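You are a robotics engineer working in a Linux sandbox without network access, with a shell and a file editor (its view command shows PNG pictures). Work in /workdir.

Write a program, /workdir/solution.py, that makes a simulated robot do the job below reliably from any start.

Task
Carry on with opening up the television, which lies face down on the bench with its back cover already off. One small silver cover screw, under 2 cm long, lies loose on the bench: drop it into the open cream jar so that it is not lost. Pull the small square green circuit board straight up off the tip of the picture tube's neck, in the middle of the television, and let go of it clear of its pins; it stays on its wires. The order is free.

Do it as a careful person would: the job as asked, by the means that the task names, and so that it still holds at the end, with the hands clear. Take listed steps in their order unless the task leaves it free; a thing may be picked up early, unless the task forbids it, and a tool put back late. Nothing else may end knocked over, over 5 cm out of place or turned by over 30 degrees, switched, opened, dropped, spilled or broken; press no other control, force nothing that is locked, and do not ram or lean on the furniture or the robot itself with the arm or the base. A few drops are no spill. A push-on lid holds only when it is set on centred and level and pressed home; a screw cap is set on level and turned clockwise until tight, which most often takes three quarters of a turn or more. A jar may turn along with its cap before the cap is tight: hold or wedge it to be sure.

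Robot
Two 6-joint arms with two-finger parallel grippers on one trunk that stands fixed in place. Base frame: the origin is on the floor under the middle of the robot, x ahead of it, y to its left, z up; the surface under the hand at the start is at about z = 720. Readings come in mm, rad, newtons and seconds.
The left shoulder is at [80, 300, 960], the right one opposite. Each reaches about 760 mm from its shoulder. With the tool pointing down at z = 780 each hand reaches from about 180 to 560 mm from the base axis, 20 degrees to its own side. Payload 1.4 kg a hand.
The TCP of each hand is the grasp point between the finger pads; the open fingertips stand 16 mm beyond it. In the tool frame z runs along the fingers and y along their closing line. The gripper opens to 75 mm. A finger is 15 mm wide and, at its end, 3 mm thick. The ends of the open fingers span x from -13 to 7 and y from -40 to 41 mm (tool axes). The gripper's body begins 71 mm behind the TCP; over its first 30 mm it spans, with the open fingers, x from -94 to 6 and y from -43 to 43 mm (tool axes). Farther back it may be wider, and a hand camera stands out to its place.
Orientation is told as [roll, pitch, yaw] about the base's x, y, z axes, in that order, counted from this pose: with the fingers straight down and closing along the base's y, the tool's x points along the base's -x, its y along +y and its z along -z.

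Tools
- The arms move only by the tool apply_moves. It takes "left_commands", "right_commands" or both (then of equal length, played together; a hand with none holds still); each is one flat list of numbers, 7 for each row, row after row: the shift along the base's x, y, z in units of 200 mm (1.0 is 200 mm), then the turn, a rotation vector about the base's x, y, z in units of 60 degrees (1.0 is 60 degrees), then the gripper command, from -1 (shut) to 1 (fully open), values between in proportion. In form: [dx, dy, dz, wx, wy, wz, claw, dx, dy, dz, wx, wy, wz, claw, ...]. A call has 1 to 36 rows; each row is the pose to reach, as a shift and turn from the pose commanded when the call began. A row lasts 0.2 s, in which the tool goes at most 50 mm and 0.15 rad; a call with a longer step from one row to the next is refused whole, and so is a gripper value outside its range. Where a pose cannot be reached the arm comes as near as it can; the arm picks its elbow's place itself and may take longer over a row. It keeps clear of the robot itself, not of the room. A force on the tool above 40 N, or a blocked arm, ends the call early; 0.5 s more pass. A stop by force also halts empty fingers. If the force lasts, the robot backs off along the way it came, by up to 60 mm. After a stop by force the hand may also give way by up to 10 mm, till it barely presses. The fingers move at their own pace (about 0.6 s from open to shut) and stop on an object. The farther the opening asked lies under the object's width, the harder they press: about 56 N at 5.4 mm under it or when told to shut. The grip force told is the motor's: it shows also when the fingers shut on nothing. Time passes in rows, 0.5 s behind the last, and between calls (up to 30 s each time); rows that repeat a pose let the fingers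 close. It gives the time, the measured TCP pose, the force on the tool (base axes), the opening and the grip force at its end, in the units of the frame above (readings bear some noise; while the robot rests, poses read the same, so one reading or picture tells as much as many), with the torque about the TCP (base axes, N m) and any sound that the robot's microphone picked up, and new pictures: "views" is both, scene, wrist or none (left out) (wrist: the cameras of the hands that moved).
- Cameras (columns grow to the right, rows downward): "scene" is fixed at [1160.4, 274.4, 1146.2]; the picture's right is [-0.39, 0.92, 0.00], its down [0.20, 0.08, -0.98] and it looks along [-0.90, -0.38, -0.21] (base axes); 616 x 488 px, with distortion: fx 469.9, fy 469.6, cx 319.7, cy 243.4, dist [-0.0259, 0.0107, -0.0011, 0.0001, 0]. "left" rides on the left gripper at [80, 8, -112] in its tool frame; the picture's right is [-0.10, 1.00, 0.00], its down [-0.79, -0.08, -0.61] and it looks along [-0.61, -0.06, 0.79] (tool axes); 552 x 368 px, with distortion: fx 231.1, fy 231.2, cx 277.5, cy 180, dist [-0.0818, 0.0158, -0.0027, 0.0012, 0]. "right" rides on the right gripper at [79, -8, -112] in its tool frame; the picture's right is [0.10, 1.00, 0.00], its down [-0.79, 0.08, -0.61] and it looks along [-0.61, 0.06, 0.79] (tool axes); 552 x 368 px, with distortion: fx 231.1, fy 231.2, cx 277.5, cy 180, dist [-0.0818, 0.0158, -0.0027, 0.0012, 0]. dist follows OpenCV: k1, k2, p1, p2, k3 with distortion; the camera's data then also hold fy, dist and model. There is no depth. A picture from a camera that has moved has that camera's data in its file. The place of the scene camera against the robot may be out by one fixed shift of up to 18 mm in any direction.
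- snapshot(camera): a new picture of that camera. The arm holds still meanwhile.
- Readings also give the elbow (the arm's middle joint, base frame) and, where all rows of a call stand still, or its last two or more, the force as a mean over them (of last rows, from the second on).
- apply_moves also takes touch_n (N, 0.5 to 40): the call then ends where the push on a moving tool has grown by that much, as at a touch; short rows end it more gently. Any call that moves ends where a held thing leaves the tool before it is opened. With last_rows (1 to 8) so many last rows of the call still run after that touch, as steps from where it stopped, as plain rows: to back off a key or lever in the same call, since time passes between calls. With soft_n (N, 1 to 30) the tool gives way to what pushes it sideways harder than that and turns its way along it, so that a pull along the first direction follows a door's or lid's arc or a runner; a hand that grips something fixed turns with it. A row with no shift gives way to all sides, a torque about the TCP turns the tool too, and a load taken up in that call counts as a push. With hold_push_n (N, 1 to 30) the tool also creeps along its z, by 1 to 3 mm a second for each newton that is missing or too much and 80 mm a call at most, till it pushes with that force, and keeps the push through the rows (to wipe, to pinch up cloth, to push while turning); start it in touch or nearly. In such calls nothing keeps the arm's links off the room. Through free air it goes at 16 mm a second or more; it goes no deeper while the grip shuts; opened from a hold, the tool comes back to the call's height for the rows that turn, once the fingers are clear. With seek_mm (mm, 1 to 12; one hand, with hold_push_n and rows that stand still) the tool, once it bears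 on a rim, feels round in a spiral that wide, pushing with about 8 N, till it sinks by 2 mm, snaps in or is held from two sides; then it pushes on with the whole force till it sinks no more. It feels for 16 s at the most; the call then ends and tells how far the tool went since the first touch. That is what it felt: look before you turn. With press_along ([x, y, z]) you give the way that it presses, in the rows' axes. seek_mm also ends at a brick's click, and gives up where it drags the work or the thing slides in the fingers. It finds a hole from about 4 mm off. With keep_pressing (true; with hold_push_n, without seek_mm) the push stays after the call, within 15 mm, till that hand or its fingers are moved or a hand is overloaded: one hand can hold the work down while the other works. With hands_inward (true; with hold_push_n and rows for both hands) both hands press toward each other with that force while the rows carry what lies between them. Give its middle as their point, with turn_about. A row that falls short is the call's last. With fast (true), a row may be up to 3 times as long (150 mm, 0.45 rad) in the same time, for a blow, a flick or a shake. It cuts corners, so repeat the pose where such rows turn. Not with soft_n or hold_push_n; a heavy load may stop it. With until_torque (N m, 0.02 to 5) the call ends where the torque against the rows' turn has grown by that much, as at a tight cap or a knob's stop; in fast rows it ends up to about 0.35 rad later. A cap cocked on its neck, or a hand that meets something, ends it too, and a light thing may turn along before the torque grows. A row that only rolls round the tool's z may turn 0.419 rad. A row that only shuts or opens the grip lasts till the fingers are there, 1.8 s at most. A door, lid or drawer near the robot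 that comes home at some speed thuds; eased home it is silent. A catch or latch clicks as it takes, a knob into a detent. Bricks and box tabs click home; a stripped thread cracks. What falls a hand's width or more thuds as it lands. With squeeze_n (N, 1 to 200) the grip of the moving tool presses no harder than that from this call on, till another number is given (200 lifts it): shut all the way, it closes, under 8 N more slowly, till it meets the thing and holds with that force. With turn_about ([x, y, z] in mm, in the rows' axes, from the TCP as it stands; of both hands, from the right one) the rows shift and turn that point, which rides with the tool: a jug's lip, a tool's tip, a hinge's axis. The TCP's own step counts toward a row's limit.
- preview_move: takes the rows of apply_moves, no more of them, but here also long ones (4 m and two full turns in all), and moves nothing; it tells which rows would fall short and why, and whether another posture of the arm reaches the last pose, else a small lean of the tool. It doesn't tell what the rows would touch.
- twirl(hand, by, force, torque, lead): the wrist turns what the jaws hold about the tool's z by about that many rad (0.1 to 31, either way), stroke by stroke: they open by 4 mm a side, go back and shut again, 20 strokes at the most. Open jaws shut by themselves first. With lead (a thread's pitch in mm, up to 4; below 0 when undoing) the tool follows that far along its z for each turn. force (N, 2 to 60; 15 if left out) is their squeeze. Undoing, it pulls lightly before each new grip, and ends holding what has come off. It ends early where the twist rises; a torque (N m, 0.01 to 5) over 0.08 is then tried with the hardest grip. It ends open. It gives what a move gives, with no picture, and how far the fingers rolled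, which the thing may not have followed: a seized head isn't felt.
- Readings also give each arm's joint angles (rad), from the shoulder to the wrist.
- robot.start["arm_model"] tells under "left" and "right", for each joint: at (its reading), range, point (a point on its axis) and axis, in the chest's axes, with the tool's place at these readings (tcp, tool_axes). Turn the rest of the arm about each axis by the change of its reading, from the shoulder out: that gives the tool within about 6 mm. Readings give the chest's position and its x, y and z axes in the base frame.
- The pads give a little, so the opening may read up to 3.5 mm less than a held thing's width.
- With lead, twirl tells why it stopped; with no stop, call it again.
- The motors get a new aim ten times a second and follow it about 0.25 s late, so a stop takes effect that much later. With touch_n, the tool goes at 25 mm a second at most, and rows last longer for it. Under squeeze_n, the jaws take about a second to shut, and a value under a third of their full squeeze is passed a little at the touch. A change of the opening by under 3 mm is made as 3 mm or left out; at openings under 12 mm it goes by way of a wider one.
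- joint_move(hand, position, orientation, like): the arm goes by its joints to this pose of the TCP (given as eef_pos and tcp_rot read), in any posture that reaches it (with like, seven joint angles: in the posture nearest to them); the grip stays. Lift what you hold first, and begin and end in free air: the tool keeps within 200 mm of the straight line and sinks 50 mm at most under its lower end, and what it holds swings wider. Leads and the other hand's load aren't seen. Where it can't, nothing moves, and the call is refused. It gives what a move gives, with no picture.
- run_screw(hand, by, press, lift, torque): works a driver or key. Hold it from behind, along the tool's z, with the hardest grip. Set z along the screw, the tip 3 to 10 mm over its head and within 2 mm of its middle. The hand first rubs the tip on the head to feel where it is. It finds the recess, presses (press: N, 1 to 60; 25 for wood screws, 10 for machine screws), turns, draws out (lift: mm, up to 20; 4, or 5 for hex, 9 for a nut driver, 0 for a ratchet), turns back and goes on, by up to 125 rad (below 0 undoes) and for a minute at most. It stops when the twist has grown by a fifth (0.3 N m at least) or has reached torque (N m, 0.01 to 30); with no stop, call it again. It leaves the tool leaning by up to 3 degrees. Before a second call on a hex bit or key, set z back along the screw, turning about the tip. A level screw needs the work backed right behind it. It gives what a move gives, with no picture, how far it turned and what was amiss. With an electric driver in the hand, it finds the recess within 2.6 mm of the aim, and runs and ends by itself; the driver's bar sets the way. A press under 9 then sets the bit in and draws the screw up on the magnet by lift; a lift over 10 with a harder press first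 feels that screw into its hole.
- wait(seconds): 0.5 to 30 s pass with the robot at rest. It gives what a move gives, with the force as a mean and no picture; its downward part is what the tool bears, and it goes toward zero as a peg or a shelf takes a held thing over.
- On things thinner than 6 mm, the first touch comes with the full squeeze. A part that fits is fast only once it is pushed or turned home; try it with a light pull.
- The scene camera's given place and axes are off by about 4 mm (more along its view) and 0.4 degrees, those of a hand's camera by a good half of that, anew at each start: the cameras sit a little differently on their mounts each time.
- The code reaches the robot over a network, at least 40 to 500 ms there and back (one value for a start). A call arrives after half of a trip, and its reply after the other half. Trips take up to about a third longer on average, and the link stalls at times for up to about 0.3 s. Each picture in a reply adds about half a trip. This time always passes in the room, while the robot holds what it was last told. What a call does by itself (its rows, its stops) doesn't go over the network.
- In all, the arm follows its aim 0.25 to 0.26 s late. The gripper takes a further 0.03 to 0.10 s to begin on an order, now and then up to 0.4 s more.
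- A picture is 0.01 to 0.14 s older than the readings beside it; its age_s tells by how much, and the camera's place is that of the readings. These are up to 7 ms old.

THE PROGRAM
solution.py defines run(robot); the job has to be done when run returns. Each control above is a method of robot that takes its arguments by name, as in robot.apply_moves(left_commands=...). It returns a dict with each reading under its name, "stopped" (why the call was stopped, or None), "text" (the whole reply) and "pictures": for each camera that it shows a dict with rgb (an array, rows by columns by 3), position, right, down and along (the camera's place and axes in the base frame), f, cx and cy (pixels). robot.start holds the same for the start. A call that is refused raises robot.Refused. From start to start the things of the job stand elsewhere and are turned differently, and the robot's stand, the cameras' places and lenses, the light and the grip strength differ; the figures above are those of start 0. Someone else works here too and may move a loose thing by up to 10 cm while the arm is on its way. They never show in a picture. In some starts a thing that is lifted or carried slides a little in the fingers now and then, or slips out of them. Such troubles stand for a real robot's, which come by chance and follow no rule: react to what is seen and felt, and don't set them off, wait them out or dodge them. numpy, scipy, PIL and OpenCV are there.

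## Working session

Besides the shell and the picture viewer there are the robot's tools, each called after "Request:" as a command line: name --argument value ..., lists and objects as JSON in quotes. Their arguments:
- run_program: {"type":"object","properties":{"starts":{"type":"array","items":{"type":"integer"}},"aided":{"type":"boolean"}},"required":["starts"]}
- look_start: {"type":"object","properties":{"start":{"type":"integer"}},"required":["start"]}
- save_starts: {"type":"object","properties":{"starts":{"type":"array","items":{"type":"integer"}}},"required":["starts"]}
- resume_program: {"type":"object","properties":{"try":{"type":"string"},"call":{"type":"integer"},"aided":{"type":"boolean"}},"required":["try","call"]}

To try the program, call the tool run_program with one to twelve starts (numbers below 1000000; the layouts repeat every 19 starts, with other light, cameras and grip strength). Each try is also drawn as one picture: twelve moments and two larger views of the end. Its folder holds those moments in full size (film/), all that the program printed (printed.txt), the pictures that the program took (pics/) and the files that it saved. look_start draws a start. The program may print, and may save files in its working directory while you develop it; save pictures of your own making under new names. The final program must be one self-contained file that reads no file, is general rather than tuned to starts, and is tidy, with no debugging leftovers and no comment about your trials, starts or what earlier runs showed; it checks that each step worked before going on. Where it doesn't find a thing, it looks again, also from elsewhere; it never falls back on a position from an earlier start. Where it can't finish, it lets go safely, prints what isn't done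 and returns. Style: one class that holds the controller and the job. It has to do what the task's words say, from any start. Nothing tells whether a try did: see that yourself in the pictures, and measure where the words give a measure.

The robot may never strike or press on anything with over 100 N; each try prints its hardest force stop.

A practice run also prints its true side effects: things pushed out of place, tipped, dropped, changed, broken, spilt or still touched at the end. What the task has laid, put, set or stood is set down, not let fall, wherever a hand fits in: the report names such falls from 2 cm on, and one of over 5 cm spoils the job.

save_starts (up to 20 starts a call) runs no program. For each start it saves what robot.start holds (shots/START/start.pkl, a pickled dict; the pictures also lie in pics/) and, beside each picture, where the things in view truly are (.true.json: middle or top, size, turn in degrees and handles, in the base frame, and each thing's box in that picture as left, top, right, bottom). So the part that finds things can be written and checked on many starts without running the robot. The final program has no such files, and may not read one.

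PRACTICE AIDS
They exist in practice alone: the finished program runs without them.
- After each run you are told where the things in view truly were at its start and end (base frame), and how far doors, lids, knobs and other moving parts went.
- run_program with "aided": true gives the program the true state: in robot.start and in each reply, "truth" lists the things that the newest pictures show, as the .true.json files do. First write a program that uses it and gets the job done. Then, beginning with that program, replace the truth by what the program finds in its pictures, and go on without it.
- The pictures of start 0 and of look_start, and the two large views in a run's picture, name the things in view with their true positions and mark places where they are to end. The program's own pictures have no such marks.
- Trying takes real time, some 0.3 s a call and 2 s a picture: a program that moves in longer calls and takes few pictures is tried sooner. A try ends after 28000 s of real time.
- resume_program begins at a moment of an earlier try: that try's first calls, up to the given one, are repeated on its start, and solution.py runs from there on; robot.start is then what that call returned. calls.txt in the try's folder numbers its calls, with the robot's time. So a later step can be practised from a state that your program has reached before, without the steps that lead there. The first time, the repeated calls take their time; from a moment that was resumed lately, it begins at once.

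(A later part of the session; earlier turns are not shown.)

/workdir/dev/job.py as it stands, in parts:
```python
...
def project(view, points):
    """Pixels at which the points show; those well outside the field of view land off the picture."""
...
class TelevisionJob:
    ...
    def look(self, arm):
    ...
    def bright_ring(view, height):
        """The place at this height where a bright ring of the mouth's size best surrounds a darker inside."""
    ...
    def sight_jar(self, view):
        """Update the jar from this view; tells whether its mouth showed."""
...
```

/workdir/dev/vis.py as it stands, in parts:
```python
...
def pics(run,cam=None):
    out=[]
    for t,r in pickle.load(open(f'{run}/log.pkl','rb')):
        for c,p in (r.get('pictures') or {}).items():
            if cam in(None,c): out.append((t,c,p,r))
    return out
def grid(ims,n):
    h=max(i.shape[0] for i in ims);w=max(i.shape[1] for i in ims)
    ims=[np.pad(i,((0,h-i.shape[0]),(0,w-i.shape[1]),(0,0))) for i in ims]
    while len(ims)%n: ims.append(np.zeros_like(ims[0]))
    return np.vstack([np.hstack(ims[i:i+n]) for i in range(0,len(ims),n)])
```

```bash
cd /workdir/dev; sed -n 420,900p job.py
```

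```text
    def find_board(self):
        """The board on the tube's neck; None once it has been pulled and the neck shows bare."""
        if self.board_pulled:
            self.hover_over_board(self.seat, [-40, 0, 85])
            return self.sight_board(self.seat)
        for lookout in LOOKOUTS["right"]:
            self.go_to_lookout(self.right, lookout)
            board = self.sight_board()
            if board is not None:
                return board
        raise RuntimeError("the board is not to be seen")

    def take_board(self, board):
        """Come down over the board, looking on the way, and grip it by its side edges."""
        arm, sightings = self.right, 0
        for offset in ([-50, 25, 90], [-30, -20, 75], [-10, 0, 55]):
            self.hover_over_board(board, offset)
            seen = self.sight_board(board)
            board, sightings = seen or board, sightings + (seen is not None)
        if sightings < 2:
            raise RuntimeError("the board doesn't show clearly from near")
        if not self.board_pulled:
            self.seat = board
        self.hover_over_board(board, [0, 0, 32])
        if self.lower(arm, np.zeros(3), board.last_seen - 4 * UP, 9.0) > 6:
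            raise RuntimeError("the fingers don't get down beside the board")
        self.grip(arm, 0)
        self.check_board_held()

    def holds_board(self):
        return self.right.opening == 0 and BOARD_SIZE.min() - 8 < self.gap(self.right) < BOARD_SIZE.max() + 7

    def check_board_held(self):
        if not self.holds_board():
            raise RuntimeError("the board is not in the fingers")

    def pull_board(self):
        """Pull straight up, a little harder at a time, till the hand comes up with the board."""
        arm, top, step, steps = self.right, self.seat.position[2], 8.0, 16
        for _ in range(steps):
            if self.board_pulled or self.pose(arm)[0][2] > top + 15:
                break
            self.shift(arm, step * UP, pace=3.0)
            self.check_board_held()
        else:
            self.shift(arm, -steps * step * UP, pace=10.0)
            raise RuntimeError("the board doesn't come off")
        self.board_pulled = True
        self.rise(arm, top + 46, pace=10.0)

    def lay_board_aside(self):
        """Set the board on the back of the tube beside the neck, within the length of its wires."""
        arm, heading = self.right, self.seat.heading
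        spot = self.seat.position + yawed(heading) @ [10, 125, 0]
        for position in (spot + 42 * UP, spot - 65 * UP):
            self.check_board_held()
            self.move(arm, position, self.leaning(arm, position, heading, 36), pace=18.0)
        self.check_board_held()
        self.lower(arm, np.zeros(3), spot - 140 * UP, 5.0)
        self.grip(arm, FULL_GAP)
        self.rise(arm, spot[2] - 40)
        self.move(arm, spot + 50 * UP, self.leaning(arm, spot + 50 * UP, heading, 36))

    # The jar

    @staticmethod
    def bright_ring(view, height):
        """The place at this height where a bright ring of the mouth's size best surrounds a darker inside."""
        xs, ys = np.arange(150, 850, 2.0), np.arange(-200, 600, 2.0)
        grid = np.stack(np.meshgrid(xs, ys, [height], indexing="ij"), -1).reshape(-1, 3)
        pixels = project(view, grid).reshape(len(xs), len(ys), 2).astype(np.float32)
        light = np.log(cv2.GaussianBlur(view.grey, (0, 0), 0.7) + 15).astype(np.float32)
        plan = cv2.remap(light, pixels, None, cv2.INTER_LINEAR, borderValue=np.nan)
        shown, plan = np.isfinite(plan), np.nan_to_num(plan, nan=4)
        rim = np.where(shown, cv2.dilate(plan, np.ones((3, 3))), 0)
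        inside = np.where(shown, cv2.GaussianBlur(plan, (0, 0), 1), 9)
        spokes = np.array([[np.cos(a), np.sin(a)] for a in np.arange(24) * np.pi / 12])

        def at(image, offset):
            return np.roll(image, tuple(np.round(-offset / 2).astype(int)), (0, 1))

        score = np.max([np.mean([np.clip(at(rim, spoke * radius) - at(inside, spoke * radius * 0.73) - 0.1, -0.3, 0.4)
                                 for spoke in spokes], axis=0) for radius in (26, 28, 30, 32, 34)], axis=0)
        return grid[score.argmax()], score.max()

    def sight_jar(self, view):
        """Update the jar from this view; tells whether its mouth showed."""
        arm = self.left
        middle, score = self.bright_ring(view, arm.bench + JAR_HEIGHT)
        if score < 0.3:
            return False
        angles = np.arange(48) * np.pi / 24
        spokes = np.c_[np.cos(angles), np.sin(angles), 0 * angles]

        def tilt(p):
            return rotation(np.radians([p[3], p[4], 0]))

        def outline(p):
            ring = spokes @ tilt(p).T
            pixels, inward = seen_edges(view, middle + p[:3] + MOUTH_RADIUS * ring, np.cross(UP, ring), middle + p[:3])
            return pixels, -inward

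        scale = view.lens[0, 0] / np.linalg.norm(middle - view.origin)
        p, share = fit_outline(np.log(cv2.GaussianBlur(view.grey, (0, 0), 0.7) + 15), outline,
                               np.array([50, 50, 50, 8, 8.0]), np.maximum(2, scale * np.array([7, 4, 2.5])), 0.08)
        if share < 0.8 or abs(p[2]) > 35:
            return False
        found = SimpleNamespace(position=middle + p[:3], up=tilt(p)[:, 2], height=JAR_HEIGHT, doubt=0.015)
        self.jar = self.record(arm, self.jar, view, found)
        return True

    def find_jar(self):
        for lookout in LOOKOUTS["left"]:
            self.go_to_lookout(self.left, lookout)
            if self.sight_jar(self.look(self.left)):
                return
        raise RuntimeError("the jar is not to be seen")

    def hover_over_jar(self, height):
        arm = self.left
        position = self.jar.last_seen + height * UP
        frame = self.leaning(arm, position, heading_of(self.outward(arm, position)), 22)
        self.move(arm, position - frame @ PINCH, frame, pace=22.0)

    def look_into_jar(self):
        """A view from right above the jar that shows its mouth, or None."""
        arm = self.left
        for swing in (0, 30, 60, -30, 85, -60):
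            heading = heading_of(self.outward(arm, self.jar.position)) + swing
            frame = hand_frame(heading, -10)
            tcp = self.jar.last_seen + yawed(heading) @ [-6, 0, 172] - frame @ arm.nominal_eye
            if self.inverse(arm, tcp, frame) is not None:
                self.move(arm, tcp, frame)
                view = self.look(arm)
                return view if self.sight_jar(view) else None
        return None

    def jar_detail(self, view):
        across = np.stack(np.mgrid[-36:36:0.7, -36:36:0.7], -1)
        radius = np.linalg.norm(across, axis=-1, keepdims=True)
        inside = across * np.minimum(1, (MOUTH_RADIUS - 3) / radius)
        points = self.jar.last_seen + np.c_[inside.reshape(-1, 2), np.zeros(radius.size)]
        pixels = project(view, points).reshape(across.shape).astype(np.float32)
        floor = cv2.remap(cv2.GaussianBlur(view.grey, (0, 0), 0.8), pixels, None, cv2.INTER_LINEAR)
        detail = np.sqrt(floor + 5) - np.sqrt(median_filter(floor, 13) + 5)
        detail = np.sqrt(cv2.GaussianBlur(detail ** 2, (0, 0), 2.0))[radius[..., 0] < MOUTH_RADIUS - 4]
        return detail.max(), np.median(detail)

    def screw_in_jar(self):
        """Whether something small shows on the jar's plain floor."""
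        view = self.look_into_jar()
        if view is None:
            return False
        peak, usual = self.jar_detail(view)
        return peak > 4 * usual

    # The screw

    @staticmethod
    def shade(view, scale):
        """The ground behind things as small as the screw at scale pixels a mm, and the log brightness against it."""
        ground = cv2.medianBlur(view.grey.astype(np.uint8), 2 * int(10 * scale) + 5)
        return ground, np.log(view.grey + 12) - np.log(ground + 12.0)

    def dark_specks(self, view, distance, least_ground=0):
        """Rays to the small dark things that would be screw-sized at this distance, with how plainly each shows."""
        scale = view.lens[0, 0] / distance
        ground, shade = self.shade(view, scale)
        shade = cv2.GaussianBlur(shade, (0, 0), 0.7)
        dark = -cv2.GaussianBlur(shade, (0, 0), 1.5 * scale)
        peaks = (dark > 0.07) & (dark == cv2.dilate(dark, np.ones((int(20 * scale) + 1,) * 2)))
        angles, radii = np.meshgrid(np.arange(24) * np.pi / 12, np.array([17, 20, 23]) * scale)
        specks = []
        for row, column in np.argwhere(peaks & (ground >= least_ground)):
            ring = [row + radii * np.sin(angles), column + radii * np.cos(angles)]
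            clutter = np.abs(map_coordinates(shade, ring, order=1, mode="nearest")).mean()
            specks.append((min(dark[row, column], 0.5) / (clutter + 0.02), rays(view, (column, row))[0]))
        return specks

    def fit_screw(self, view, place):
        """Fit the picture of a screw, standing or lying, to what shows at this place; None if it isn't like one."""
        distance, ray = np.linalg.norm(place - view.origin), unit(place - view.origin)
        scale, middle = view.lens[0, 0] / distance, project(view, place)[0]
        rows, columns = np.nonzero(np.hypot(*(np.indices(view.grey.shape).T - middle[::-1]).T) < 28 * scale + 3)
        shade = self.shade(view, scale)[1][rows, columns]
        downward = unit(ray * ray[2] - UP)
        plane = np.array([downward, np.cross(ray, downward)])
        directions = rays(view, np.c_[columns, rows])
        flat = directions / (directions @ ray)[:, None] @ plane.T * distance
        centre = np.zeros(2)
        for _ in range(3):
            weights = np.maximum(-shade - 0.1, 0) * (np.linalg.norm(flat - centre, axis=1) < 11) + 1e-9
            centre = np.average(flat, axis=0, weights=weights)
        longest = np.radians(heading_of(np.linalg.eigh(np.cov(flat.T, aweights=weights))[1][:, 1]))
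        window = np.linalg.norm(flat - centre, axis=1) < 12.5 + 2 / scale
        flat, shade = flat[window], shade[window]

        def parts(p):
            """Shank, head, their glints and the ground, for a middle, turn, foreshortening, size and blur."""
            turn, sine, size, blur = p[2:]
            along, across = ((flat - p[:2]) @ rotation(UP * turn)[:2, :2] / size).T
            along = along + SCREW_LENGTH / 2 * sine
            over_head, depth = along - 1.8 * sine, np.hypot(HEAD_RADIUS * np.sqrt(1 - sine ** 2), 1.9 * sine)
            level = np.hypot(over_head / depth, across / HEAD_RADIUS) + 1e-6
            to_head = (level - 1) * level / (np.hypot(over_head / depth ** 2, across / HEAD_RADIUS ** 2) + 1e-6)
            to_axis = np.hypot(along - np.clip(along, 2 * sine, (SCREW_LENGTH - SHANK_RADIUS) * sine), across)
            head, shank = 0.5 - 0.5 * erf(np.array([to_head, to_axis - SHANK_RADIUS]) * scale / blur / 1.41)
            shank = shank * (1 - head)
            return np.c_[shank, shank * across, shank * np.exp(-across ** 2), head, head * over_head, head * across,
                         head * np.exp(-2 * level ** 2), np.exp(-(to_axis / 7) ** 2), np.ones(len(flat)), flat]

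        def misfit(p):
            basis = parts(p)
            return np.r_[shade - basis @ np.linalg.lstsq(basis, shade, rcond=None)[0], 2 * (p[4] - 1)]

        shortest = 0.9 * min(abs(ray[2]), abs(downward[2]))
        bounds = [*(centre - 5), -9, shortest, 0.6, 0.4], [*(centre + 5), 9, 0.99, 1.5, 3]
        fit = min((least_squares(misfit, [*centre, turn, 0.8, 1, 1], bounds=bounds, max_nfev=20, ftol=1e-4,
                                 x_scale=[1, 1, 0.1, 0.1, 0.1, 0.3]) for turn in (longest, longest + np.pi)),
                  key=lambda fit: fit.cost)
        basis = parts(fit.x)
        drawn = basis[:, :7] @ np.linalg.lstsq(basis, shade, rcond=None)[0][:7]
        energy = np.sum(drawn ** 2) + 1e-9
        area = np.abs(drawn).sum() ** 2 / energy / len(flat) * np.pi * (12.5 + 2 / scale) ** 2
        shown = np.array([np.cos(fit.x[2]), np.sin(fit.x[2])]) @ plane
        return SimpleNamespace(position=place + fit.x[:2] @ plane, heading=heading_of(shown - ray * shown[2] / ray[2]),
                               match=1 - 2 * fit.cost / energy, area=area, depth=-drawn.min(), size=fit.x[4], blur=fit.x[5], sine=fit.x[3],
                               raw=np.sum(shade**2)/energy)

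    def best_screws(self, view, specks):
        """The fits that look like the screw among the plainest of these (clarity, place) specks, the best first."""
        screws = []
        for clarity, place in sorted(specks, key=lambda speck: -speck[0])[:5]:
            screw = self.fit_screw(view, place)
            if screw is not None:
                screw.score = clarity * screw.match ** 2
                screws.append(screw)
        return sorted(screws, key=lambda screw: -screw.score)

    def screws_on_bench(self, view):
        specks, least_ground = [], 0.5 * np.percentile(view.grey, 85)
        for nearest, farthest in ((120, 190), (190, 280), (280, 400), (400, 580)):
            for clarity, ray in self.dark_specks(view, np.sqrt(nearest * farthest), least_ground):
                distance = (self.left.bench + 6 - view.origin[2]) / min(ray[2], -1e-3)
                place = view.origin + ray * distance
                if nearest <= distance < farthest and np.linalg.norm((place - self.left.pivots[0])[:2]) < 760:
                    specks.append((clarity, place))
        return self.best_screws(view, specks)

    def sight_screw(self, screw, place, within):
        """Look for the screw near the line of sight to a place."""
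        view = self.look(self.left)
        distance = np.linalg.norm(place - view.origin)
        specks = [(clarity, view.origin + ray * distance) for clarity, ray in self.dark_specks(view, distance)]
        found = self.best_screws(view, [speck for speck in specks if np.linalg.norm(speck[1] - place) < within])
        if not found:
            return None
        screw = self.record(self.left, screw, view, found[0])
        screw.heading = found[0].heading
        return screw

    def clearance(self, position, frame):
        """How far the hand at this pose keeps from the jar and from the television's case."""
        balls, radii = position + HAND_BALLS[:, :3] @ frame.T, HAND_BALLS[:, 3]
        beside = np.linalg.norm((balls - self.jar.position)[:, :2], axis=1) - JAR_RADIUS
        distances = np.hypot(np.maximum(beside, 0), np.maximum(balls[:, 2] - self.jar.position[2], 0))
        if self.seat is not None:
            beyond = np.abs((balls - self.seat.position) @ yawed(self.seat.heading))[:, :2] - TV_HALF_SIZE
            beyond = np.c_[beyond, balls[:, 2] - BENCH_Z - TV_CASE_HEIGHT]
            distances = np.minimum(distances, np.linalg.norm(np.maximum(beyond, 0), axis=1))
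        return np.min(distances - radii)

    def plan_pickup(self, place, lie):
        """Heading and pitch that reach the screw well clear of its neighbours, along it if it lies."""
        arm = self.left
        outward = self.outward(arm, place)
        plans = []
        for swing in range(-80, 81, 5):
            for pitch in (25, 30, 35, 40, 45, 50):
                heading = heading_of(outward) + swing
                frame = hand_frame(heading, pitch)
                tcp = np.r_[place[:2], arm.bench + 3] - frame @ PINCH
                askew = 0 if lie is None else abs((heading - lie + 90) % 180 - 90)
                room = self.clearance(tcp, frame)
                if room > 5:
                    plans.append((min(room, 35) - 0.4 * pitch - 0.05 * abs(swing) - 0.3 * askew, heading, pitch, tcp))
        for _, heading, pitch, tcp in sorted(plans, key=lambda plan: -plan[0]):
            frame = hand_frame(heading, pitch)
            if all(self.inverse(arm, tcp + 18 * outward + rise * UP, frame) is not None for rise in (0, 80)):
                return heading, frame
        raise RuntimeError("there is no clear way to the screw")

    def find_screw(self):
        """Look over the bench, and check from near what could be the screw."""
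        arm, suspects, cleared = self.left, [], []
        for count, lookout in enumerate(LOOKOUTS["left"], 1):
            self.go_to_lookout(arm, lookout)
            view = self.look(arm)
            self.sight_jar(view)
            suspects += self.screws_on_bench(view)
            if count < 2 or self.jar is None:
                continue
            for suspect in sorted(suspects, key=lambda fit: -fit.score)[:2]:
                if all(np.linalg.norm(suspect.place - place) > 25 for place in cleared):
                    screw = self.inspect(suspect.place)
                    if screw is not None:
                        return screw
                    cleared.append(suspect.place)
            suspects = []
        raise RuntimeError("the screw is not to be seen" if self.jar else "the jar is not to be seen")

    def inspect(self, place):
        """The screw as seen from two sides at this place, or None."""
        arm, screw = self.left, None
        heading, frame = self.plan_pickup(place, None)
        for offset in ([-45, 35, 120], [-35, -35, 105]):
            self.move(arm, place + yawed(heading) @ offset, frame)
            screw = self.sight_screw(screw, place, 45)
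            if screw is None:
                return None
            place = screw.last_seen
        return screw

    def pick_screw(self, screw):
        arm = self.left
        heading, frame = self.plan_pickup(screw.position, screw.heading)
        self.move(arm, screw.last_seen + 105 * UP - yawed(heading) @ [20, 0, 0], frame)
        for height, opening in ((70, FULL_GAP), (36, 30)):
            arm.opening = opening
            self.move(arm, screw.last_seen + height * UP - frame @ PINCH, frame, pace=15.0)
            if self.sight_screw(screw, screw.last_seen, 15) is not screw:
                raise RuntimeError("the screw is no longer where it was")
        goal = screw.last_seen - UP * (2.5 if screw.heading is None else 4.0)
        if self.lower(arm, PINCH, goal, 5.0) > 9:
            raise RuntimeError("the fingers don't get down to the screw")
        self.pickup = self.pose(arm)
        self.grip(arm, 0)
        self.check_screw_held()
        self.rise(arm, arm.bench + JAR_HEIGHT + 55, pace=15.0)
        self.check_screw_held()

    def holds_screw(self):
        return self.left.opening == 0 and 1.0 < self.gap(self.left) < SCREW_LENGTH + 3

    def check_screw_held(self):
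        if not self.holds_screw():
            raise RuntimeError("the screw is not in the fingers")

    def drop_screw(self):
        """Let the screw go with the fingertips just inside the jar's mouth."""
        arm = self.left
        for _ in range(6):
            self.hover_over_jar(45)
            self.check_screw_held()
            aimed = self.jar.last_seen
            if not self.sight_jar(self.look(arm)):
                self.find_jar()
            elif np.linalg.norm(self.jar.last_seen - aimed) < 12:
                break
        else:
            raise RuntimeError("the hand doesn't get over the jar")
        if self.lower(arm, PINCH, self.jar.last_seen - 6 * UP, 14.0) > 6:
            raise RuntimeError("the fingers don't get into the jar")
        self.check_screw_held()
        self.grip(arm, self.gap(arm) + 12)
        self.rise(arm, self.jar.position[2] + 55)

    def put_screw_back(self):
        tcp, tool = self.pickup
        self.move(self.left, np.r_[tcp[:2], self.pose(self.left)[0][2]], tool)
        self.lower(self.left, np.zeros(3), tcp, 8.0)
        self.grip(self.left, 30)
        self.rise(self.left, self.left.bench + JAR_HEIGHT + 55)

    def stow_screw(self):
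        if not self.holds_screw():
            self.left.opening = FULL_GAP
            if self.pickup is not None and self.screw_in_jar():
                return
            self.pick_screw(self.find_screw())
        self.drop_screw()
        if not self.screw_in_jar():
            raise RuntimeError("the screw doesn't show in the jar")


def run(robot):
    TelevisionJob(robot).run()
```

```bash
cd /workdir/dev; sed -n 900,1400p job.py; cat harness.py; ls; ls ../runs 2>/dev/null | tail -40
```

```text
# ---- dev harness
import pickle
np.set_printoptions(precision=1, suppress=True, linewidth=200)
class Proxy:
    def __init__(s, robot):
        s.r = robot; s.start = robot.start; s.Refused = robot.Refused; s.log = [('start', robot.start)]; s.truth = {}; s.last = dict(robot.start); s.tag = ''
        s.note(robot.start)
    def note(s, rep):
        for t in rep.get('truth', []) or []:
            if isinstance(t, dict) and 'centre' in t: s.truth[t['name']] = t
    def __getattr__(s, n):
        def f(**k):
            rep = getattr(s.r, n)(**k); s.note(rep); s.last.update(rep)
            s.log.append((s.tag, {k: v for k, v in (dict(s.last) if n == 'snapshot' else rep).items() if k not in ('left', 'right', 'scene')}))
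            h = [l for l in rep.get('text', '').split('\n') if l.startswith('heard')]
            if h: print('  #%d' % (len(s.log) - 1), s.tag, h)
            return rep
        return f
VERBOSE = True
class Dev(TelevisionJob):
    def T(s, n):
        t = s.robot.truth.get(n); return np.array(t['centre']) if t else np.full(3, np.nan)
    def record(s, arm, thing, view, found):
        r = super().record(arm, thing, view, found)
        kind = 'board' if found.height is None else 'jar' if found.height > 50 else 'screw'
        if r is not thing and thing is not None: print('  NEW', kind, r.position - thing.position)
        if VERBOSE and kind == 'screw': print('  screw', r.last_seen - s.T('cover screw'), 'm%.2f' % found.match, found.heading and round(found.heading))
        return r
    def lower(s, arm, point, goal, step):
        n = len(s.robot.log); r = super().lower(arm, point, goal, step); tcp, tool = s.pose(arm)
        if VERBOSE: print('  lower', s.robot.tag, tcp + tool @ point - goal, 'steps', len(s.robot.log) - n, 'z %.0f' % tcp[2], 'F', s.readings[arm.name + '_ft_force'])
        return r
    def grip(s, arm, opening):
        super().grip(arm, opening)
        if opening == 0: print('  #%d grip' % (len(s.robot.log) - 1), s.gap(arm), s.readings[arm.name + '_grip_force'])
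    def pull_board(s):
        n = len(s.robot.log)
        try: super().pull_board()
        finally:
            F = np.array([r['right_ft_force'] for t, r in s.robot.log[n:]]); print('  pull', len(F), F[F[:, 2].argmin()])
    def plan_pickup(s, place, lie):
        h, f = super().plan_pickup(place, lie)
        if VERBOSE: print('  plan', place, lie and round(lie), 'az %.0f pitch %.0f' % (h, np.degrees(np.arccos(-f[2, 2]))), 'room %.0f' % s.clearance(np.r_[place[:2], 723] - f @ PINCH, f))
        return h, f
    def jar_detail(s, view):
        r = super().jar_detail(view); print('  in jar %.3f %.3f' % r); return r
    slips = 0
    def pick_screw(s, screw):
        super().pick_screw(screw)
        if s.slips < SLIPS:
            s.slips += 1; a = s.left; rs = np.random.RandomState(int(s.readings['t'] * 10))
            tcp, tool = s.pose(a); to = np.r_[screw.position[:2] + rs.uniform(-1, 1, 2) * 15, rs.uniform(770, 840)]
            s.move(a, to, tool); s.grip(a, 25); s.grip(a, 0); s.rise(a, 860); s.check_screw_held()
    def remove_board(s):
        if not SKIP_BOARD: return super().remove_board()
        s.seat = s.find_board()
SLIPS = 2; SKIP_BOARD = True
def tagged(name):
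    f = getattr(Dev, name)
    def g(s, *a, **k):
        old = s.robot.tag; s.robot.tag = name
        try: return f(s, *a, **k)
        finally: s.robot.tag = old
    setattr(Dev, name, g)
for n in 'find_board take_board pull_board lay_board_aside find_screw inspect pick_screw drop_screw look_into_jar withdraw'.split(): tagged(n)
def run(robot):
    p = Proxy(robot); j = Dev(p)
    try: j.run()
    finally:
        pickle.dump(p.log, open('log.pkl', 'wb')); print('t', p.last['t'], 'calls', len(p.log))
__pycache__
a.png
b.png
base.py
bfit.py
cand.pkl
crop.py
est.py
fing.py
fing2.py
harness.py
jfit.py
job.py
kin.py
m.py
m0.png
m1.png
m2.png
mont.py
obs.pkl
sfit.py
summ.py
t1.py
t2.py
t3.py
t4.py
t5.py
t6.py
t7.py
vis.py
002_start1
003_start0
004_start1
004_start12
004_start14
004_start15
004_start17
004_start2
004_start4
004_start5
004_start7
004_start9
005_start0
006_start0
007_start15
007_start4
008_start0
008_start4
009_start21
009_start22
009_start26
009_start30
009_start33
009_start34
009_start36
009_start39
010_start41
010_start45
010_start50
010_start55
```

```bash
cd /workdir/dev; cat vis.py; echo ----; cat t7.py; echo ----; cat t6.py; echo; ls ../runs/010_start41; ls ../runs/010_start41/pics | head -50; cat ../runs/010_start41/printed.txt | head -80
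```

```text
import pickle,numpy as np,cv2,sys
from scipy.spatial.transform import Rotation as Rot
np.set_printoptions(precision=2,suppress=True,linewidth=170)
def KD(p): return np.array([[p['f'],0,p['cx']],[0,p['fy'],p['cy']],[0,0,1.]]),np.array(p['dist'],float)
def axes(p): return np.array([p['right'],p['down'],p['along']])
def proj(p,X):
    K,D=KD(p);Xc=(np.atleast_2d(X)-p['position'])@axes(p).T
    return cv2.projectPoints(Xc.astype(float),np.zeros(3),np.zeros(3),K,D)[0][:,0]
def pics(run,cam=None):
    out=[]
    for t,r in pickle.load(open(f'{run}/log.pkl','rb')):
        for c,p in (r.get('pictures') or {}).items():
            if cam in(None,c): out.append((t,c,p,r))
    return out
def grid(ims,n):
    h=max(i.shape[0] for i in ims);w=max(i.shape[1] for i in ims)
    ims=[np.pad(i,((0,h-i.shape[0]),(0,w-i.shape[1]),(0,0))) for i in ims]
    while len(ims)%n: ims.append(np.zeros_like(ims[0]))
    return np.vstack([np.hstack(ims[i:i+n]) for i in range(0,len(ims),n)])
----
from vis import pics,grid,proj
import numpy as np,cv2,glob,sys,pickle
from job import *
from multiprocessing import Pool
class Fake:
    Refused=KeyError
    def snapshot(s,camera): return {'pictures':{camera:s.p}}
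def do(run):
    A=pics(run);F=Fake();F.start=A[0][3];J=TelevisionJob(F);out=[]
    for t,c,p,r in A:
        if c!='left' or t not in('inspect','pick_screw','find_screw','screw','survey'): continue
        T={x['name']:x for x in r.get('truth',[])}.get('cover screw');F.p=p;J.readings.update(r);v=J.look(J.left)
        if t in('find_screw','survey'): J.sight_jar(v)
        tr=None;S=[]
        if T:
            X=np.array(T['centre']);d=np.linalg.norm(X-v.origin);q=project(v,X)[0]
            c=[(k,v.origin+ray*d) for k,ray in J.dark_specks(v,d)];c=[k for k in c if np.linalg.norm(k[1]-X)<35]
            if c and q[1]>25: tr=max(c,key=lambda k:k[0]);S.append((1,)+tr)
        else: X=None
        lg=.5*np.percentile(v.grey,85);sp=[]
        for a,b in ((120, 190), (190, 280), (280, 400), (400, 580)):
            for k,ray in J.dark_specks(v,np.sqrt(a*b),lg):
                d=(726-v.origin[2])/min(ray[2],-1e-3);pl=v.origin+ray*d
                if a<=d<b and (X is None or np.linalg.norm(np.cross(X-v.origin,ray))>40) and np.linalg.norm(pl[:2]-[60,300])<760: sp.append((0,k,pl))
        if T: S+=sorted(sp,key=lambda k:-k[1])[:3]
        for lab,k,pl in S:
            f=J.fit_screw(v,pl);q=project(v,f.position)[0];d=np.linalg.norm(pl-v.origin);w=int(v.lens[0,0]/d*20)
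            im=cv2.resize(cv2.getRectSubPix(np.ascontiguousarray(v.rgb[...,::-1]),(2*w,2*w),tuple(map(float,q))),(110,110),interpolation=cv2.INTER_CUBIC)
            out.append(dict(vars(f),lab=lab,clar=k,d=d,im=im,run=run,lying=T['centre'][2]<726,yaw=T['yaw']))
    return out
if __name__=='__main__':
    R=sum(Pool(8).map(do,sorted(glob.glob('../runs/010_*')+glob.glob('../runs/004_*')+glob.glob('../runs/008_*'))),[])
    pickle.dump(R,open('cand.pkl','wb'))
    np.set_printoptions(precision=2,suppress=True,linewidth=170)
    for name,sel in (('near stand',lambda r:r['lab'] and not r['lying'] and r['d']<290),('near lying',lambda r:r['lab'] and r['lying'] and r['d']<290),('near false',lambda r:not r['lab'] and r['d']<290),('far true',lambda r:r['lab'] and r['d']>=290),('far false',lambda r:not r['lab'] and r['d']>=290)):
        S=[r for r in R if sel(r)];print(name,len(S))
        for k in('clar','match','area','depth','size','blur'): print('  ',k,np.percentile([r[k] for r in S],[0,5,25,50,75,95,100]))
    print([(r['run'][-2:],r['yaw'],round(r['heading'])) for r in R if r['lab'] and r['lying'] and r['d']<290])
----
from vis import pics,grid,proj
import numpy as np,cv2,glob,sys
ims=[];jars=[]
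for run in sorted(glob.glob('../runs/010_*')):
    n=0
    for t,c,p,r in pics(run,'left'):
        T={x['name']:x for x in r.get('truth',[])}
        if t in('inspect','pick_screw') and 'cover screw' in T and T['cover screw']['centre'][2]<726:
            q=proj(p,np.array(T['cover screw']['centre']))[0]
            g=p['rgb'].mean(2).astype(np.uint8);D=cv2.GaussianBlur(np.log(cv2.medianBlur(g,31)+12.)-np.log(g+12.),(0,0),2.5)
            V,U=np.indices(D.shape);D[np.hypot(U-q[0],V-q[1])>38]=-1;v,u=np.unravel_index(D.argmax(),D.shape)
            im=cv2.resize(cv2.getRectSubPix(np.ascontiguousarray(p['rgb'][...,::-1]),(56,56),(float(u),float(v))),(150,150),interpolation=cv2.INTER_CUBIC)
            cv2.putText(im,'%s z%d'%(run[-2:],r['left_eef_pos'][2]),(2,12),0,.4,(0,255,255),1);ims.append(im)
        if t in('look_into_jar',): jars.append(p['rgb'][:200,110:446,::-1])
cv2.imwrite('a.png',grid(ims,10));cv2.imwrite('b.png',grid(jars[::2],5))

calls.txt
film
film.png
log.pkl
pics
printed.txt
solution.py
000_left.json
000_left.png
000_right.json
000_right.png
000_scene.json
000_scene.png
004_right.json
004_right.png
009_left.json
009_left.png
012_left.json
012_left.png
014_left.json
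014_left.png
017_left.json
017_left.png
020_left.json
020_left.png
023_left.json
023_left.png
045_left.json
045_left.png
047_left.json
047_left.png
050_left.json
050_left.png
052_left.json
052_left.png
055_left.json
055_left.png
059_left.json
059_left.png
061_left.json
061_left.png
086_left.json
086_left.png
088_left.json
088_left.png
091_left.json
091_left.png
093_left.json
093_left.png
096_left.json
096_left.png
099_left.json
099_left.png
102_left.json
102_left.png
119_left.json
119_left.png
  plan [653.7  78.4 727.4] None az -10 pitch 40 room 37
  screw [-0.9 -5.9  0.6] m0.75 None
  screw [ 1.6 -7.   1.1] m0.80 None
  plan [651.2  77.9 728.7] None az -11 pitch 40 room 37
  screw [ 1.5 -4.4  0.3] m0.65 None
  screw [ 2.  -3.1  0.5] m0.81 None
  lower pick_screw [-3.   0.4  0.5] steps 8 z 739 F [-6.6, 2.6, 2.9]
  #28 grip 6.6 49.9
  #33 grip 0.0 38.8
left hand: the screw is not in the fingers
  plan [660.3  90.3 727. ] None az -4 pitch 40 room 41
  screw [-0.5 -1.8  0.9] m0.92 -104
  screw [-1.1 -1.9  0.7] m0.88 -100
  plan [663.   88.2 723.9] -100 az 21 pitch 50 room 59
  screw [-1.8 -0.6  1.5] m0.82 -105
  screw [-3.7 -1.8  4.9] m0.84 None
  lower pick_screw [ 3.  -0.6  4.3] steps 10 z 741 F [-8.2, 3.9, 5.8]
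  #61 grip 6.3 50.1
  #66 grip 0.0 35.7
left hand: the screw is not in the fingers
  plan [662.4  83.7 727.7] None az -5 pitch 45 room 46
  screw [-2.9 -3.2  7. ] m0.93 None
  screw [-3.9 -2.7  6.5] m0.81 None
  plan [660.3  82.2 729.9] None az -10 pitch 40 room 35
  screw [ 2.7 -1.1  1.7] m0.88 -135
  screw [ 2.5 -3.   2. ] m0.86 -141
  lower pick_screw [-1.   0.7  6.9] steps 10 z 740 F [-12.2, 3.6, 8.3]
  #94 grip 6.3 49.9
  lower drop_screw [ 2.4  1.8 -0.9] steps 4 z 814 F [-0.7, -1.1, 1.8]
left hand: the screw doesn't show in the jar
  plan [615.9  11.1 728.4] None az -42 pitch 40 room 38
left hand: there is no clear way to the screw
  plan [620.4   7.6 730. ] None az -43 pitch 40 room 35
  plan [459.3  55.1 724.5] None az -47 pitch 25 room 35
  screw [ -60.2 -177.     3.8] m0.65 None
  plan [642.4 244.9 729.3] None az -65 pitch 50 room 28
left hand: a pose is out of reach
  plan [621.3  15.7 728.4] None az -37 pitch 40 room 38
  screw [ 123.9 -229.7   -1.1] m0.90 -154
left hand: there is no clear way to the screw
Not done: the cover screw is not in the jar.
t 216.3 calls 144
```

View /workdir/start0/pics/000_scene.png

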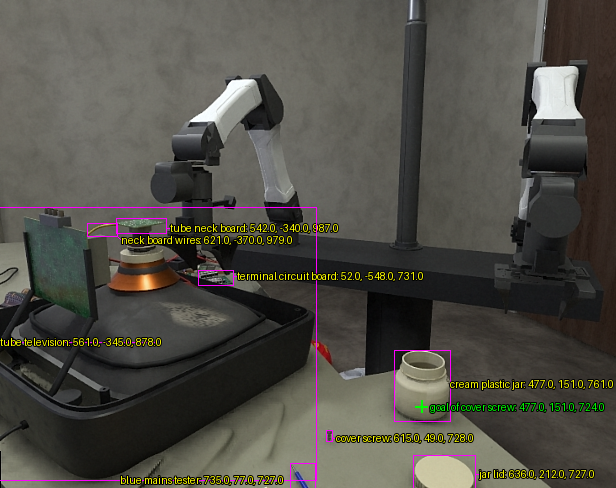

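```bash
cd /workdir/dev; cat > t8.py <<'E'
from vis import pics,grid,proj
import numpy as np,cv2,glob,sys
jars=[]
for run in sorted(glob.glob('../runs/009_*')+glob.glob('../runs/010_*')):
    for t,c,p,r in pics(run,'left'):
        if t in('look_into_jar',):
            im=np.ascontiguousarray(p['rgb'][:170,170:390,::-1])
            T={x['name']:x for x in r.get('truth',[])}
            s=T.get('cover screw');j=T.get('cream plastic jar')
            lab='?' if not r.get('truth') else ('in' if s and j and np.linalg.norm(np.subtract(s['centre'],j['centre'])[:2])<40 else 'out')
            cv2.putText(im,run[-11:]+' '+lab,(2,12),0,.4,(0,255,255),1);jars.append(im)
print(len(jars))
cv2.imwrite('b.png',grid(jars,6))
E
python t8.py
```

```text
24
```

View /workdir/dev/b.png

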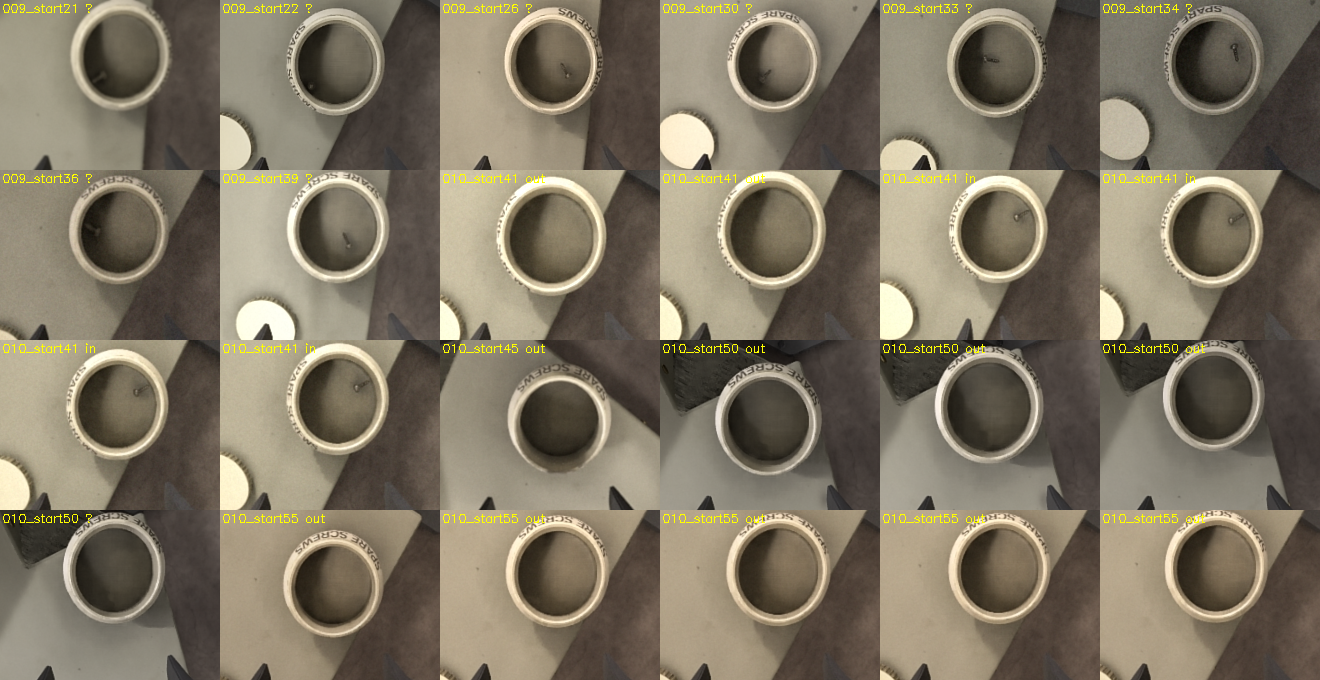

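```bash
cd /workdir/dev; cat > t9.py <<'E'
from vis import pics,grid,proj
import numpy as np,cv2,glob,sys
from job import *
class Fake:
    Refused=KeyError
    def snapshot(s,camera): return {'pictures':{camera:s.p}}
ims=[]
for run in sorted(glob.glob('../runs/009_*')+glob.glob('../runs/010_*')):
    A=pics(run);F=Fake();F.start=A[0][3];J=TelevisionJob(F)
    for t,c,p,r in A:
        if c!='left' or t not in('look_into_jar','find_screw','drop_screw'): continue
        F.p=p;J.readings.update(r);view=J.look(J.left)
        if t!='look_into_jar': J.sight_jar(view);continue
        mid,score=J.bright_ring(view,J.jar.position[2])
        across = np.stack(np.mgrid[-36:36:0.7, -36:36:0.7], -1)
        radius = np.linalg.norm(across, axis=-1)
        points = mid + np.c_[across.reshape(-1, 2), np.zeros(radius.size)]
        pixels = project(view, points).reshape(across.shape).astype(np.float32)
        floor = cv2.remap(cv2.GaussianBlur(np.sqrt(view.grey+5), (0, 0), 0.8).astype(np.float32), pixels, None, cv2.INTER_LINEAR)
        E=np.sqrt(np.maximum(cv2.cornerMinEigenVal(floor,7),0))
        gy,gx=np.gradient(floor)
        out=[]
        for R in (20,22,24,26): out.append(E[radius<R].max()/np.median(E[radius<20]))
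        T={x['name']:x for x in r.get('truth',[])}
        s=T.get('cover screw');j=T.get('cream plastic jar')
        lab='in' if not r.get('truth') else ('in' if s and j and np.linalg.norm(np.subtract(s['centre'],j['centre'])[:2])<40 else 'out')
        print(run[-11:],lab,'%.2f'%score,(mid-view.origin).round(),np.round(out,1),'%.4f %.4f'%(E[radius<22].max(),np.median(E[radius<20])))
        im=np.hstack([np.clip(floor*18,0,255),np.clip(E*2000,0,255)]).astype(np.uint8);im=cv2.cvtColor(im,cv2.COLOR_GRAY2BGR);cv2.circle(im,(51+103,51),int(22/.7),(0,0,255));ims.append(im)
cv2.imwrite('b.png',grid(ims,6))
E
python t9.py
```

```text
009_start21 in 0.40 [  -4.    6. -179.] [10.3 10.8 19.7 19.7] 0.4225 0.0389
009_start22 in 0.40 [   5.    5. -179.] [16.7 18.5 18.5 18.5] 0.8308 0.0449
009_start26 in 0.40 [   5.   -2. -184.] [ 9.9 13.6 13.6 13.6] 0.7215 0.0531
009_start30 in 0.39 [   5.    5. -191.] [10.1 11.2 16.  16. ] 0.6355 0.0570
009_start33 in 0.40 [   2.    4. -177.] [8.7 9.3 9.3 9.3] 0.6860 0.0736
009_start34 in 0.40 [   1.    9. -177.] [7.2 7.2 7.2 8.8] 0.6628 0.0924
009_start36 in 0.40 [  -1.    4. -181.] [ 8.8 10.1 10.1 10.1] 0.7522 0.0745
009_start39 in 0.40 [  -3.    4. -178.] [10.1 10.1 10.7 11.3] 0.5713 0.0564
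010_start41 out 0.40 [  -2.   -0. -157.] [ 3.7 10.3 10.3 10.3] 0.6738 0.0657
010_start41 out 0.40 [  -1.   -3. -161.] [ 8.8 10.7 10.7 10.7] 0.7288 0.0679
010_start41 in 0.40 [  -4.    4. -181.] [ 9.3 10.3 10.3 10.3] 0.6840 0.0665
010_start41 in 0.40 [  -3.   -1. -171.] [9.8 9.8 9.8 9.8] 0.6631 0.0675
010_start41 in 0.40 [  -2.    4. -172.] [8.3 8.4 8.5 8.5] 0.5353 0.0634
010_start41 in 0.40 [  -5.    1. -174.] [ 8.6 11.1 11.1 11.1] 0.7676 0.0693
010_start45 out 0.40 [  14.   -4. -182.] [2.1 2.7 4.9 5.2] 0.1370 0.0516
010_start50 out 0.40 [   6.   -3. -166.] [ 3.3 11.4 11.4 11.4] 0.4608 0.0403
010_start50 out 0.40 [  -2.   -8. -165.] [7.4 8.1 8.1 8.1] 0.3927 0.0483
010_start50 out 0.40 [  -4.   -2. -181.] [2.5 4.3 8.4 8.4] 0.1856 0.0431
010_start50 in 0.40 [  -2.   -4. -180.] [3.7 9.2 9.2 9.2] 0.3926 0.0427
010_start55 out 0.40 [   2.    8. -184.] [ 2.4  3.8 15.3 15.3] 0.1773 0.0463
010_start55 out 0.40 [  -2.    2. -180.] [ 2.6  3.5 16.7 16.7] 0.1565 0.0445
010_start55 out 0.40 [  -3.    2. -179.] [ 2.4  3.5  6.7 16.8] 0.1640 0.0464
010_start55 out 0.40 [  -3.    1. -182.] [ 3.1  5.2 14.9 14.9] 0.2619 0.0499
010_start55 out 0.40 [  -2.   -2. -180.] [ 4.4 15.9 15.9 15.9] 0.8032 0.0505
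```

View /workdir/dev/b.png

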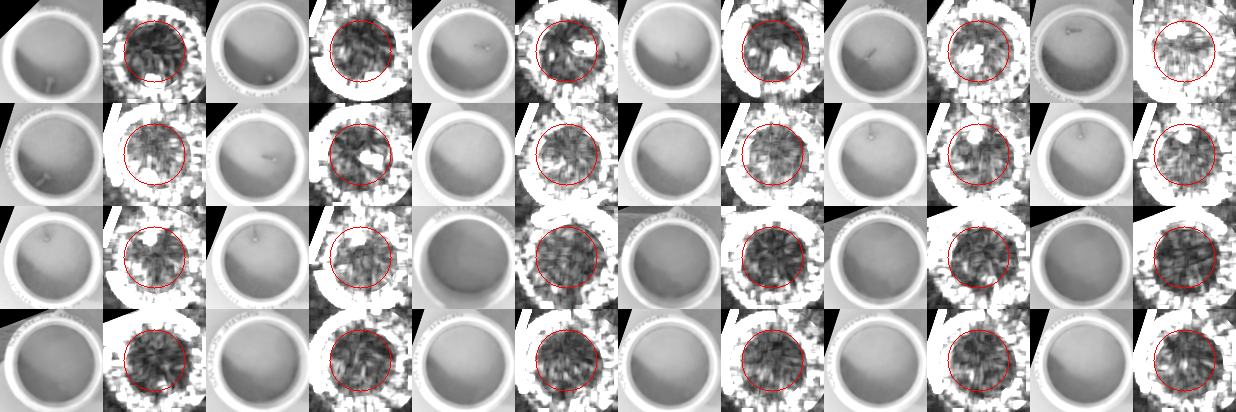

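```bash
cd /workdir/dev; cat > t9.py <<'E'
from vis import pics,grid,proj
import numpy as np,cv2,glob,sys
from job import *
class Fake:
    Refused=KeyError
    def snapshot(s,camera): return {'pictures':{camera:s.p}}
ims=[]
for run in sorted(glob.glob('../runs/009_*')+glob.glob('../runs/010_*')):
    A=pics(run);F=Fake();F.start=A[0][3];J=TelevisionJob(F)
    for t,c,p,r in A:
        if c!='left' or t not in('look_into_jar','find_screw','drop_screw'): continue
        F.p=p;J.readings.update(r);view=J.look(J.left)
        if t!='look_into_jar': J.sight_jar(view);continue
        mid,score=J.bright_ring(view,J.jar.position[2])
        across = np.stack(np.mgrid[-42:42:0.7, -42:42:0.7], -1)
        radius = np.linalg.norm(across, axis=-1)
        points = mid + np.c_[across.reshape(-1, 2), np.zeros(radius.size)]
        pixels = project(view, points).reshape(across.shape).astype(np.float32)
        floor = cv2.remap(cv2.GaussianBlur(np.sqrt(view.grey+5), (0, 0), 0.9).astype(np.float32), pixels, None, cv2.INTER_LINEAR)
        out=[]
        for L in (7,):
            k=np.ones((L,L),np.uint8)
            lines=[]
            for a in np.arange(8)*np.pi/8:
                d=np.round(L*np.array([np.cos(a),np.sin(a)])).astype(int)
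                lines.append(cv2.line(np.zeros((2*L+1,)*2,np.uint8),tuple(map(int,L-d)),tuple(map(int,L+d)),1))
            op=np.max([cv2.morphologyEx(floor,cv2.MORPH_OPEN,l) for l in lines],0)
            cl=np.min([cv2.morphologyEx(floor,cv2.MORPH_CLOSE,l) for l in lines],0)
            E=cv2.GaussianBlur(cl-op,(0,0),2.0)
            for R in (22,24,26,28): out.append(E[radius<R].max()/np.mean(E[radius<24]))
        T={x['name']:x for x in r.get('truth',[])}
        s=T.get('cover screw');j=T.get('cream plastic jar')
        lab='in' if not r.get('truth') else ('in' if s and j and np.linalg.norm(np.subtract(s['centre'],j['centre'])[:2])<40 else 'out')
        print(run[-11:],lab,'%.2f'%score,(mid-view.origin).round(),np.round(out,1),'%.4f %.4f'%(E[radius<26].max(),np.median(E[radius<24])))
        im=np.hstack([np.clip(floor*18,0,255),np.clip(E*1000,0,255)]).astype(np.uint8);im=cv2.cvtColor(im,cv2.COLOR_GRAY2BGR);cv2.circle(im,(60+120,60),int(26/.7),(0,0,255));ims.append(im)
cv2.imwrite('b.png',grid(ims,6))
E
python t9.py
```

```text
009_start21 in 0.40 [  -4.    6. -179.] [ -97.9 -131.1 -138.7 -138.7] 0.5910 -0.0101
009_start22 in 0.40 [   5.    5. -179.] [-450.1 -450.1 -450.1 -450.1] 0.5848 -0.0090
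009_start26 in 0.40 [   5.   -2. -184.] [-19.3 -19.3 -19.3 -21.8] 0.3402 -0.0150
009_start30 in 0.39 [   5.    5. -191.] [-3.5 -3.5 -3.5 -7.4] 0.0939 -0.0142
009_start33 in 0.40 [   2.    4. -177.] [-25.2 -25.2 -25.2 -25.2] 0.3460 -0.0153
009_start34 in 0.40 [   1.    9. -177.] [316.6 316.6 316.6 316.6] 0.7231 -0.0138
009_start36 in 0.40 [  -1.    4. -181.] [-170.6 -170.6 -170.6 -170.6] 0.3087 -0.0124
009_start39 in 0.40 [  -3.    4. -178.] [-23.5 -23.5 -23.5 -23.5] 0.2986 -0.0132
010_start41 out 0.40 [  -2.   -0. -157.] [-34.3 -34.3 -34.3 -34.3] 0.2799 -0.0135
010_start41 out 0.40 [  -1.   -3. -161.] [-46.4 -46.4 -46.4 -46.4] 0.3426 -0.0141
010_start41 in 0.40 [  -4.    4. -181.] [-114.5 -114.5 -114.5 -114.5] 0.5871 -0.0133
010_start41 in 0.40 [  -3.   -1. -171.] [-35.6 -35.6 -35.6 -35.6] 0.3923 -0.0129
010_start41 in 0.40 [  -2.    4. -172.] [-264.2 -264.2 -264.2 -264.2] 0.6504 -0.0131
010_start41 in 0.40 [  -5.    1. -174.] [-1864.4 -1864.4 -1864.4 -1864.4] 0.7069 -0.0109
010_start45 out 0.40 [  14.   -4. -182.] [-10.8 -11.5 -11.5 -11.8] 0.1213 -0.0126
010_start50 out 0.40 [   6.   -3. -166.] [ -5.1  -8.2 -11.2 -11.2] 0.1687 -0.0101
010_start50 out 0.40 [  -2.   -8. -165.] [ -8.1 -12.3 -12.3 -16.4] 0.1897 -0.0118
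010_start50 out 0.40 [  -4.   -2. -181.] [-16.8 -16.8 -22.1 -23.8] 0.1913 -0.0099
010_start50 in 0.40 [  -2.   -4. -180.] [-23.  -23.  -23.  -29.6] 0.1848 -0.0089
010_start55 out 0.40 [   2.    8. -184.] [ -6.2  -6.2 -15.6 -15.9] 0.2192 -0.0125
010_start55 out 0.40 [  -2.    2. -180.] [-17.8 -37.6 -37.9 -37.9] 0.2963 -0.0112
010_start55 out 0.40 [  -3.    2. -179.] [-20.4 -20.8 -24.5 -24.5] 0.2178 -0.0121
010_start55 out 0.40 [  -3.    1. -182.] [-15.7 -18.1 -19.2 -21.5] 0.1743 -0.0118
010_start55 out 0.40 [  -2.   -2. -180.] [-11.5 -12.6 -12.6 -18.3] 0.1639 -0.0123
```

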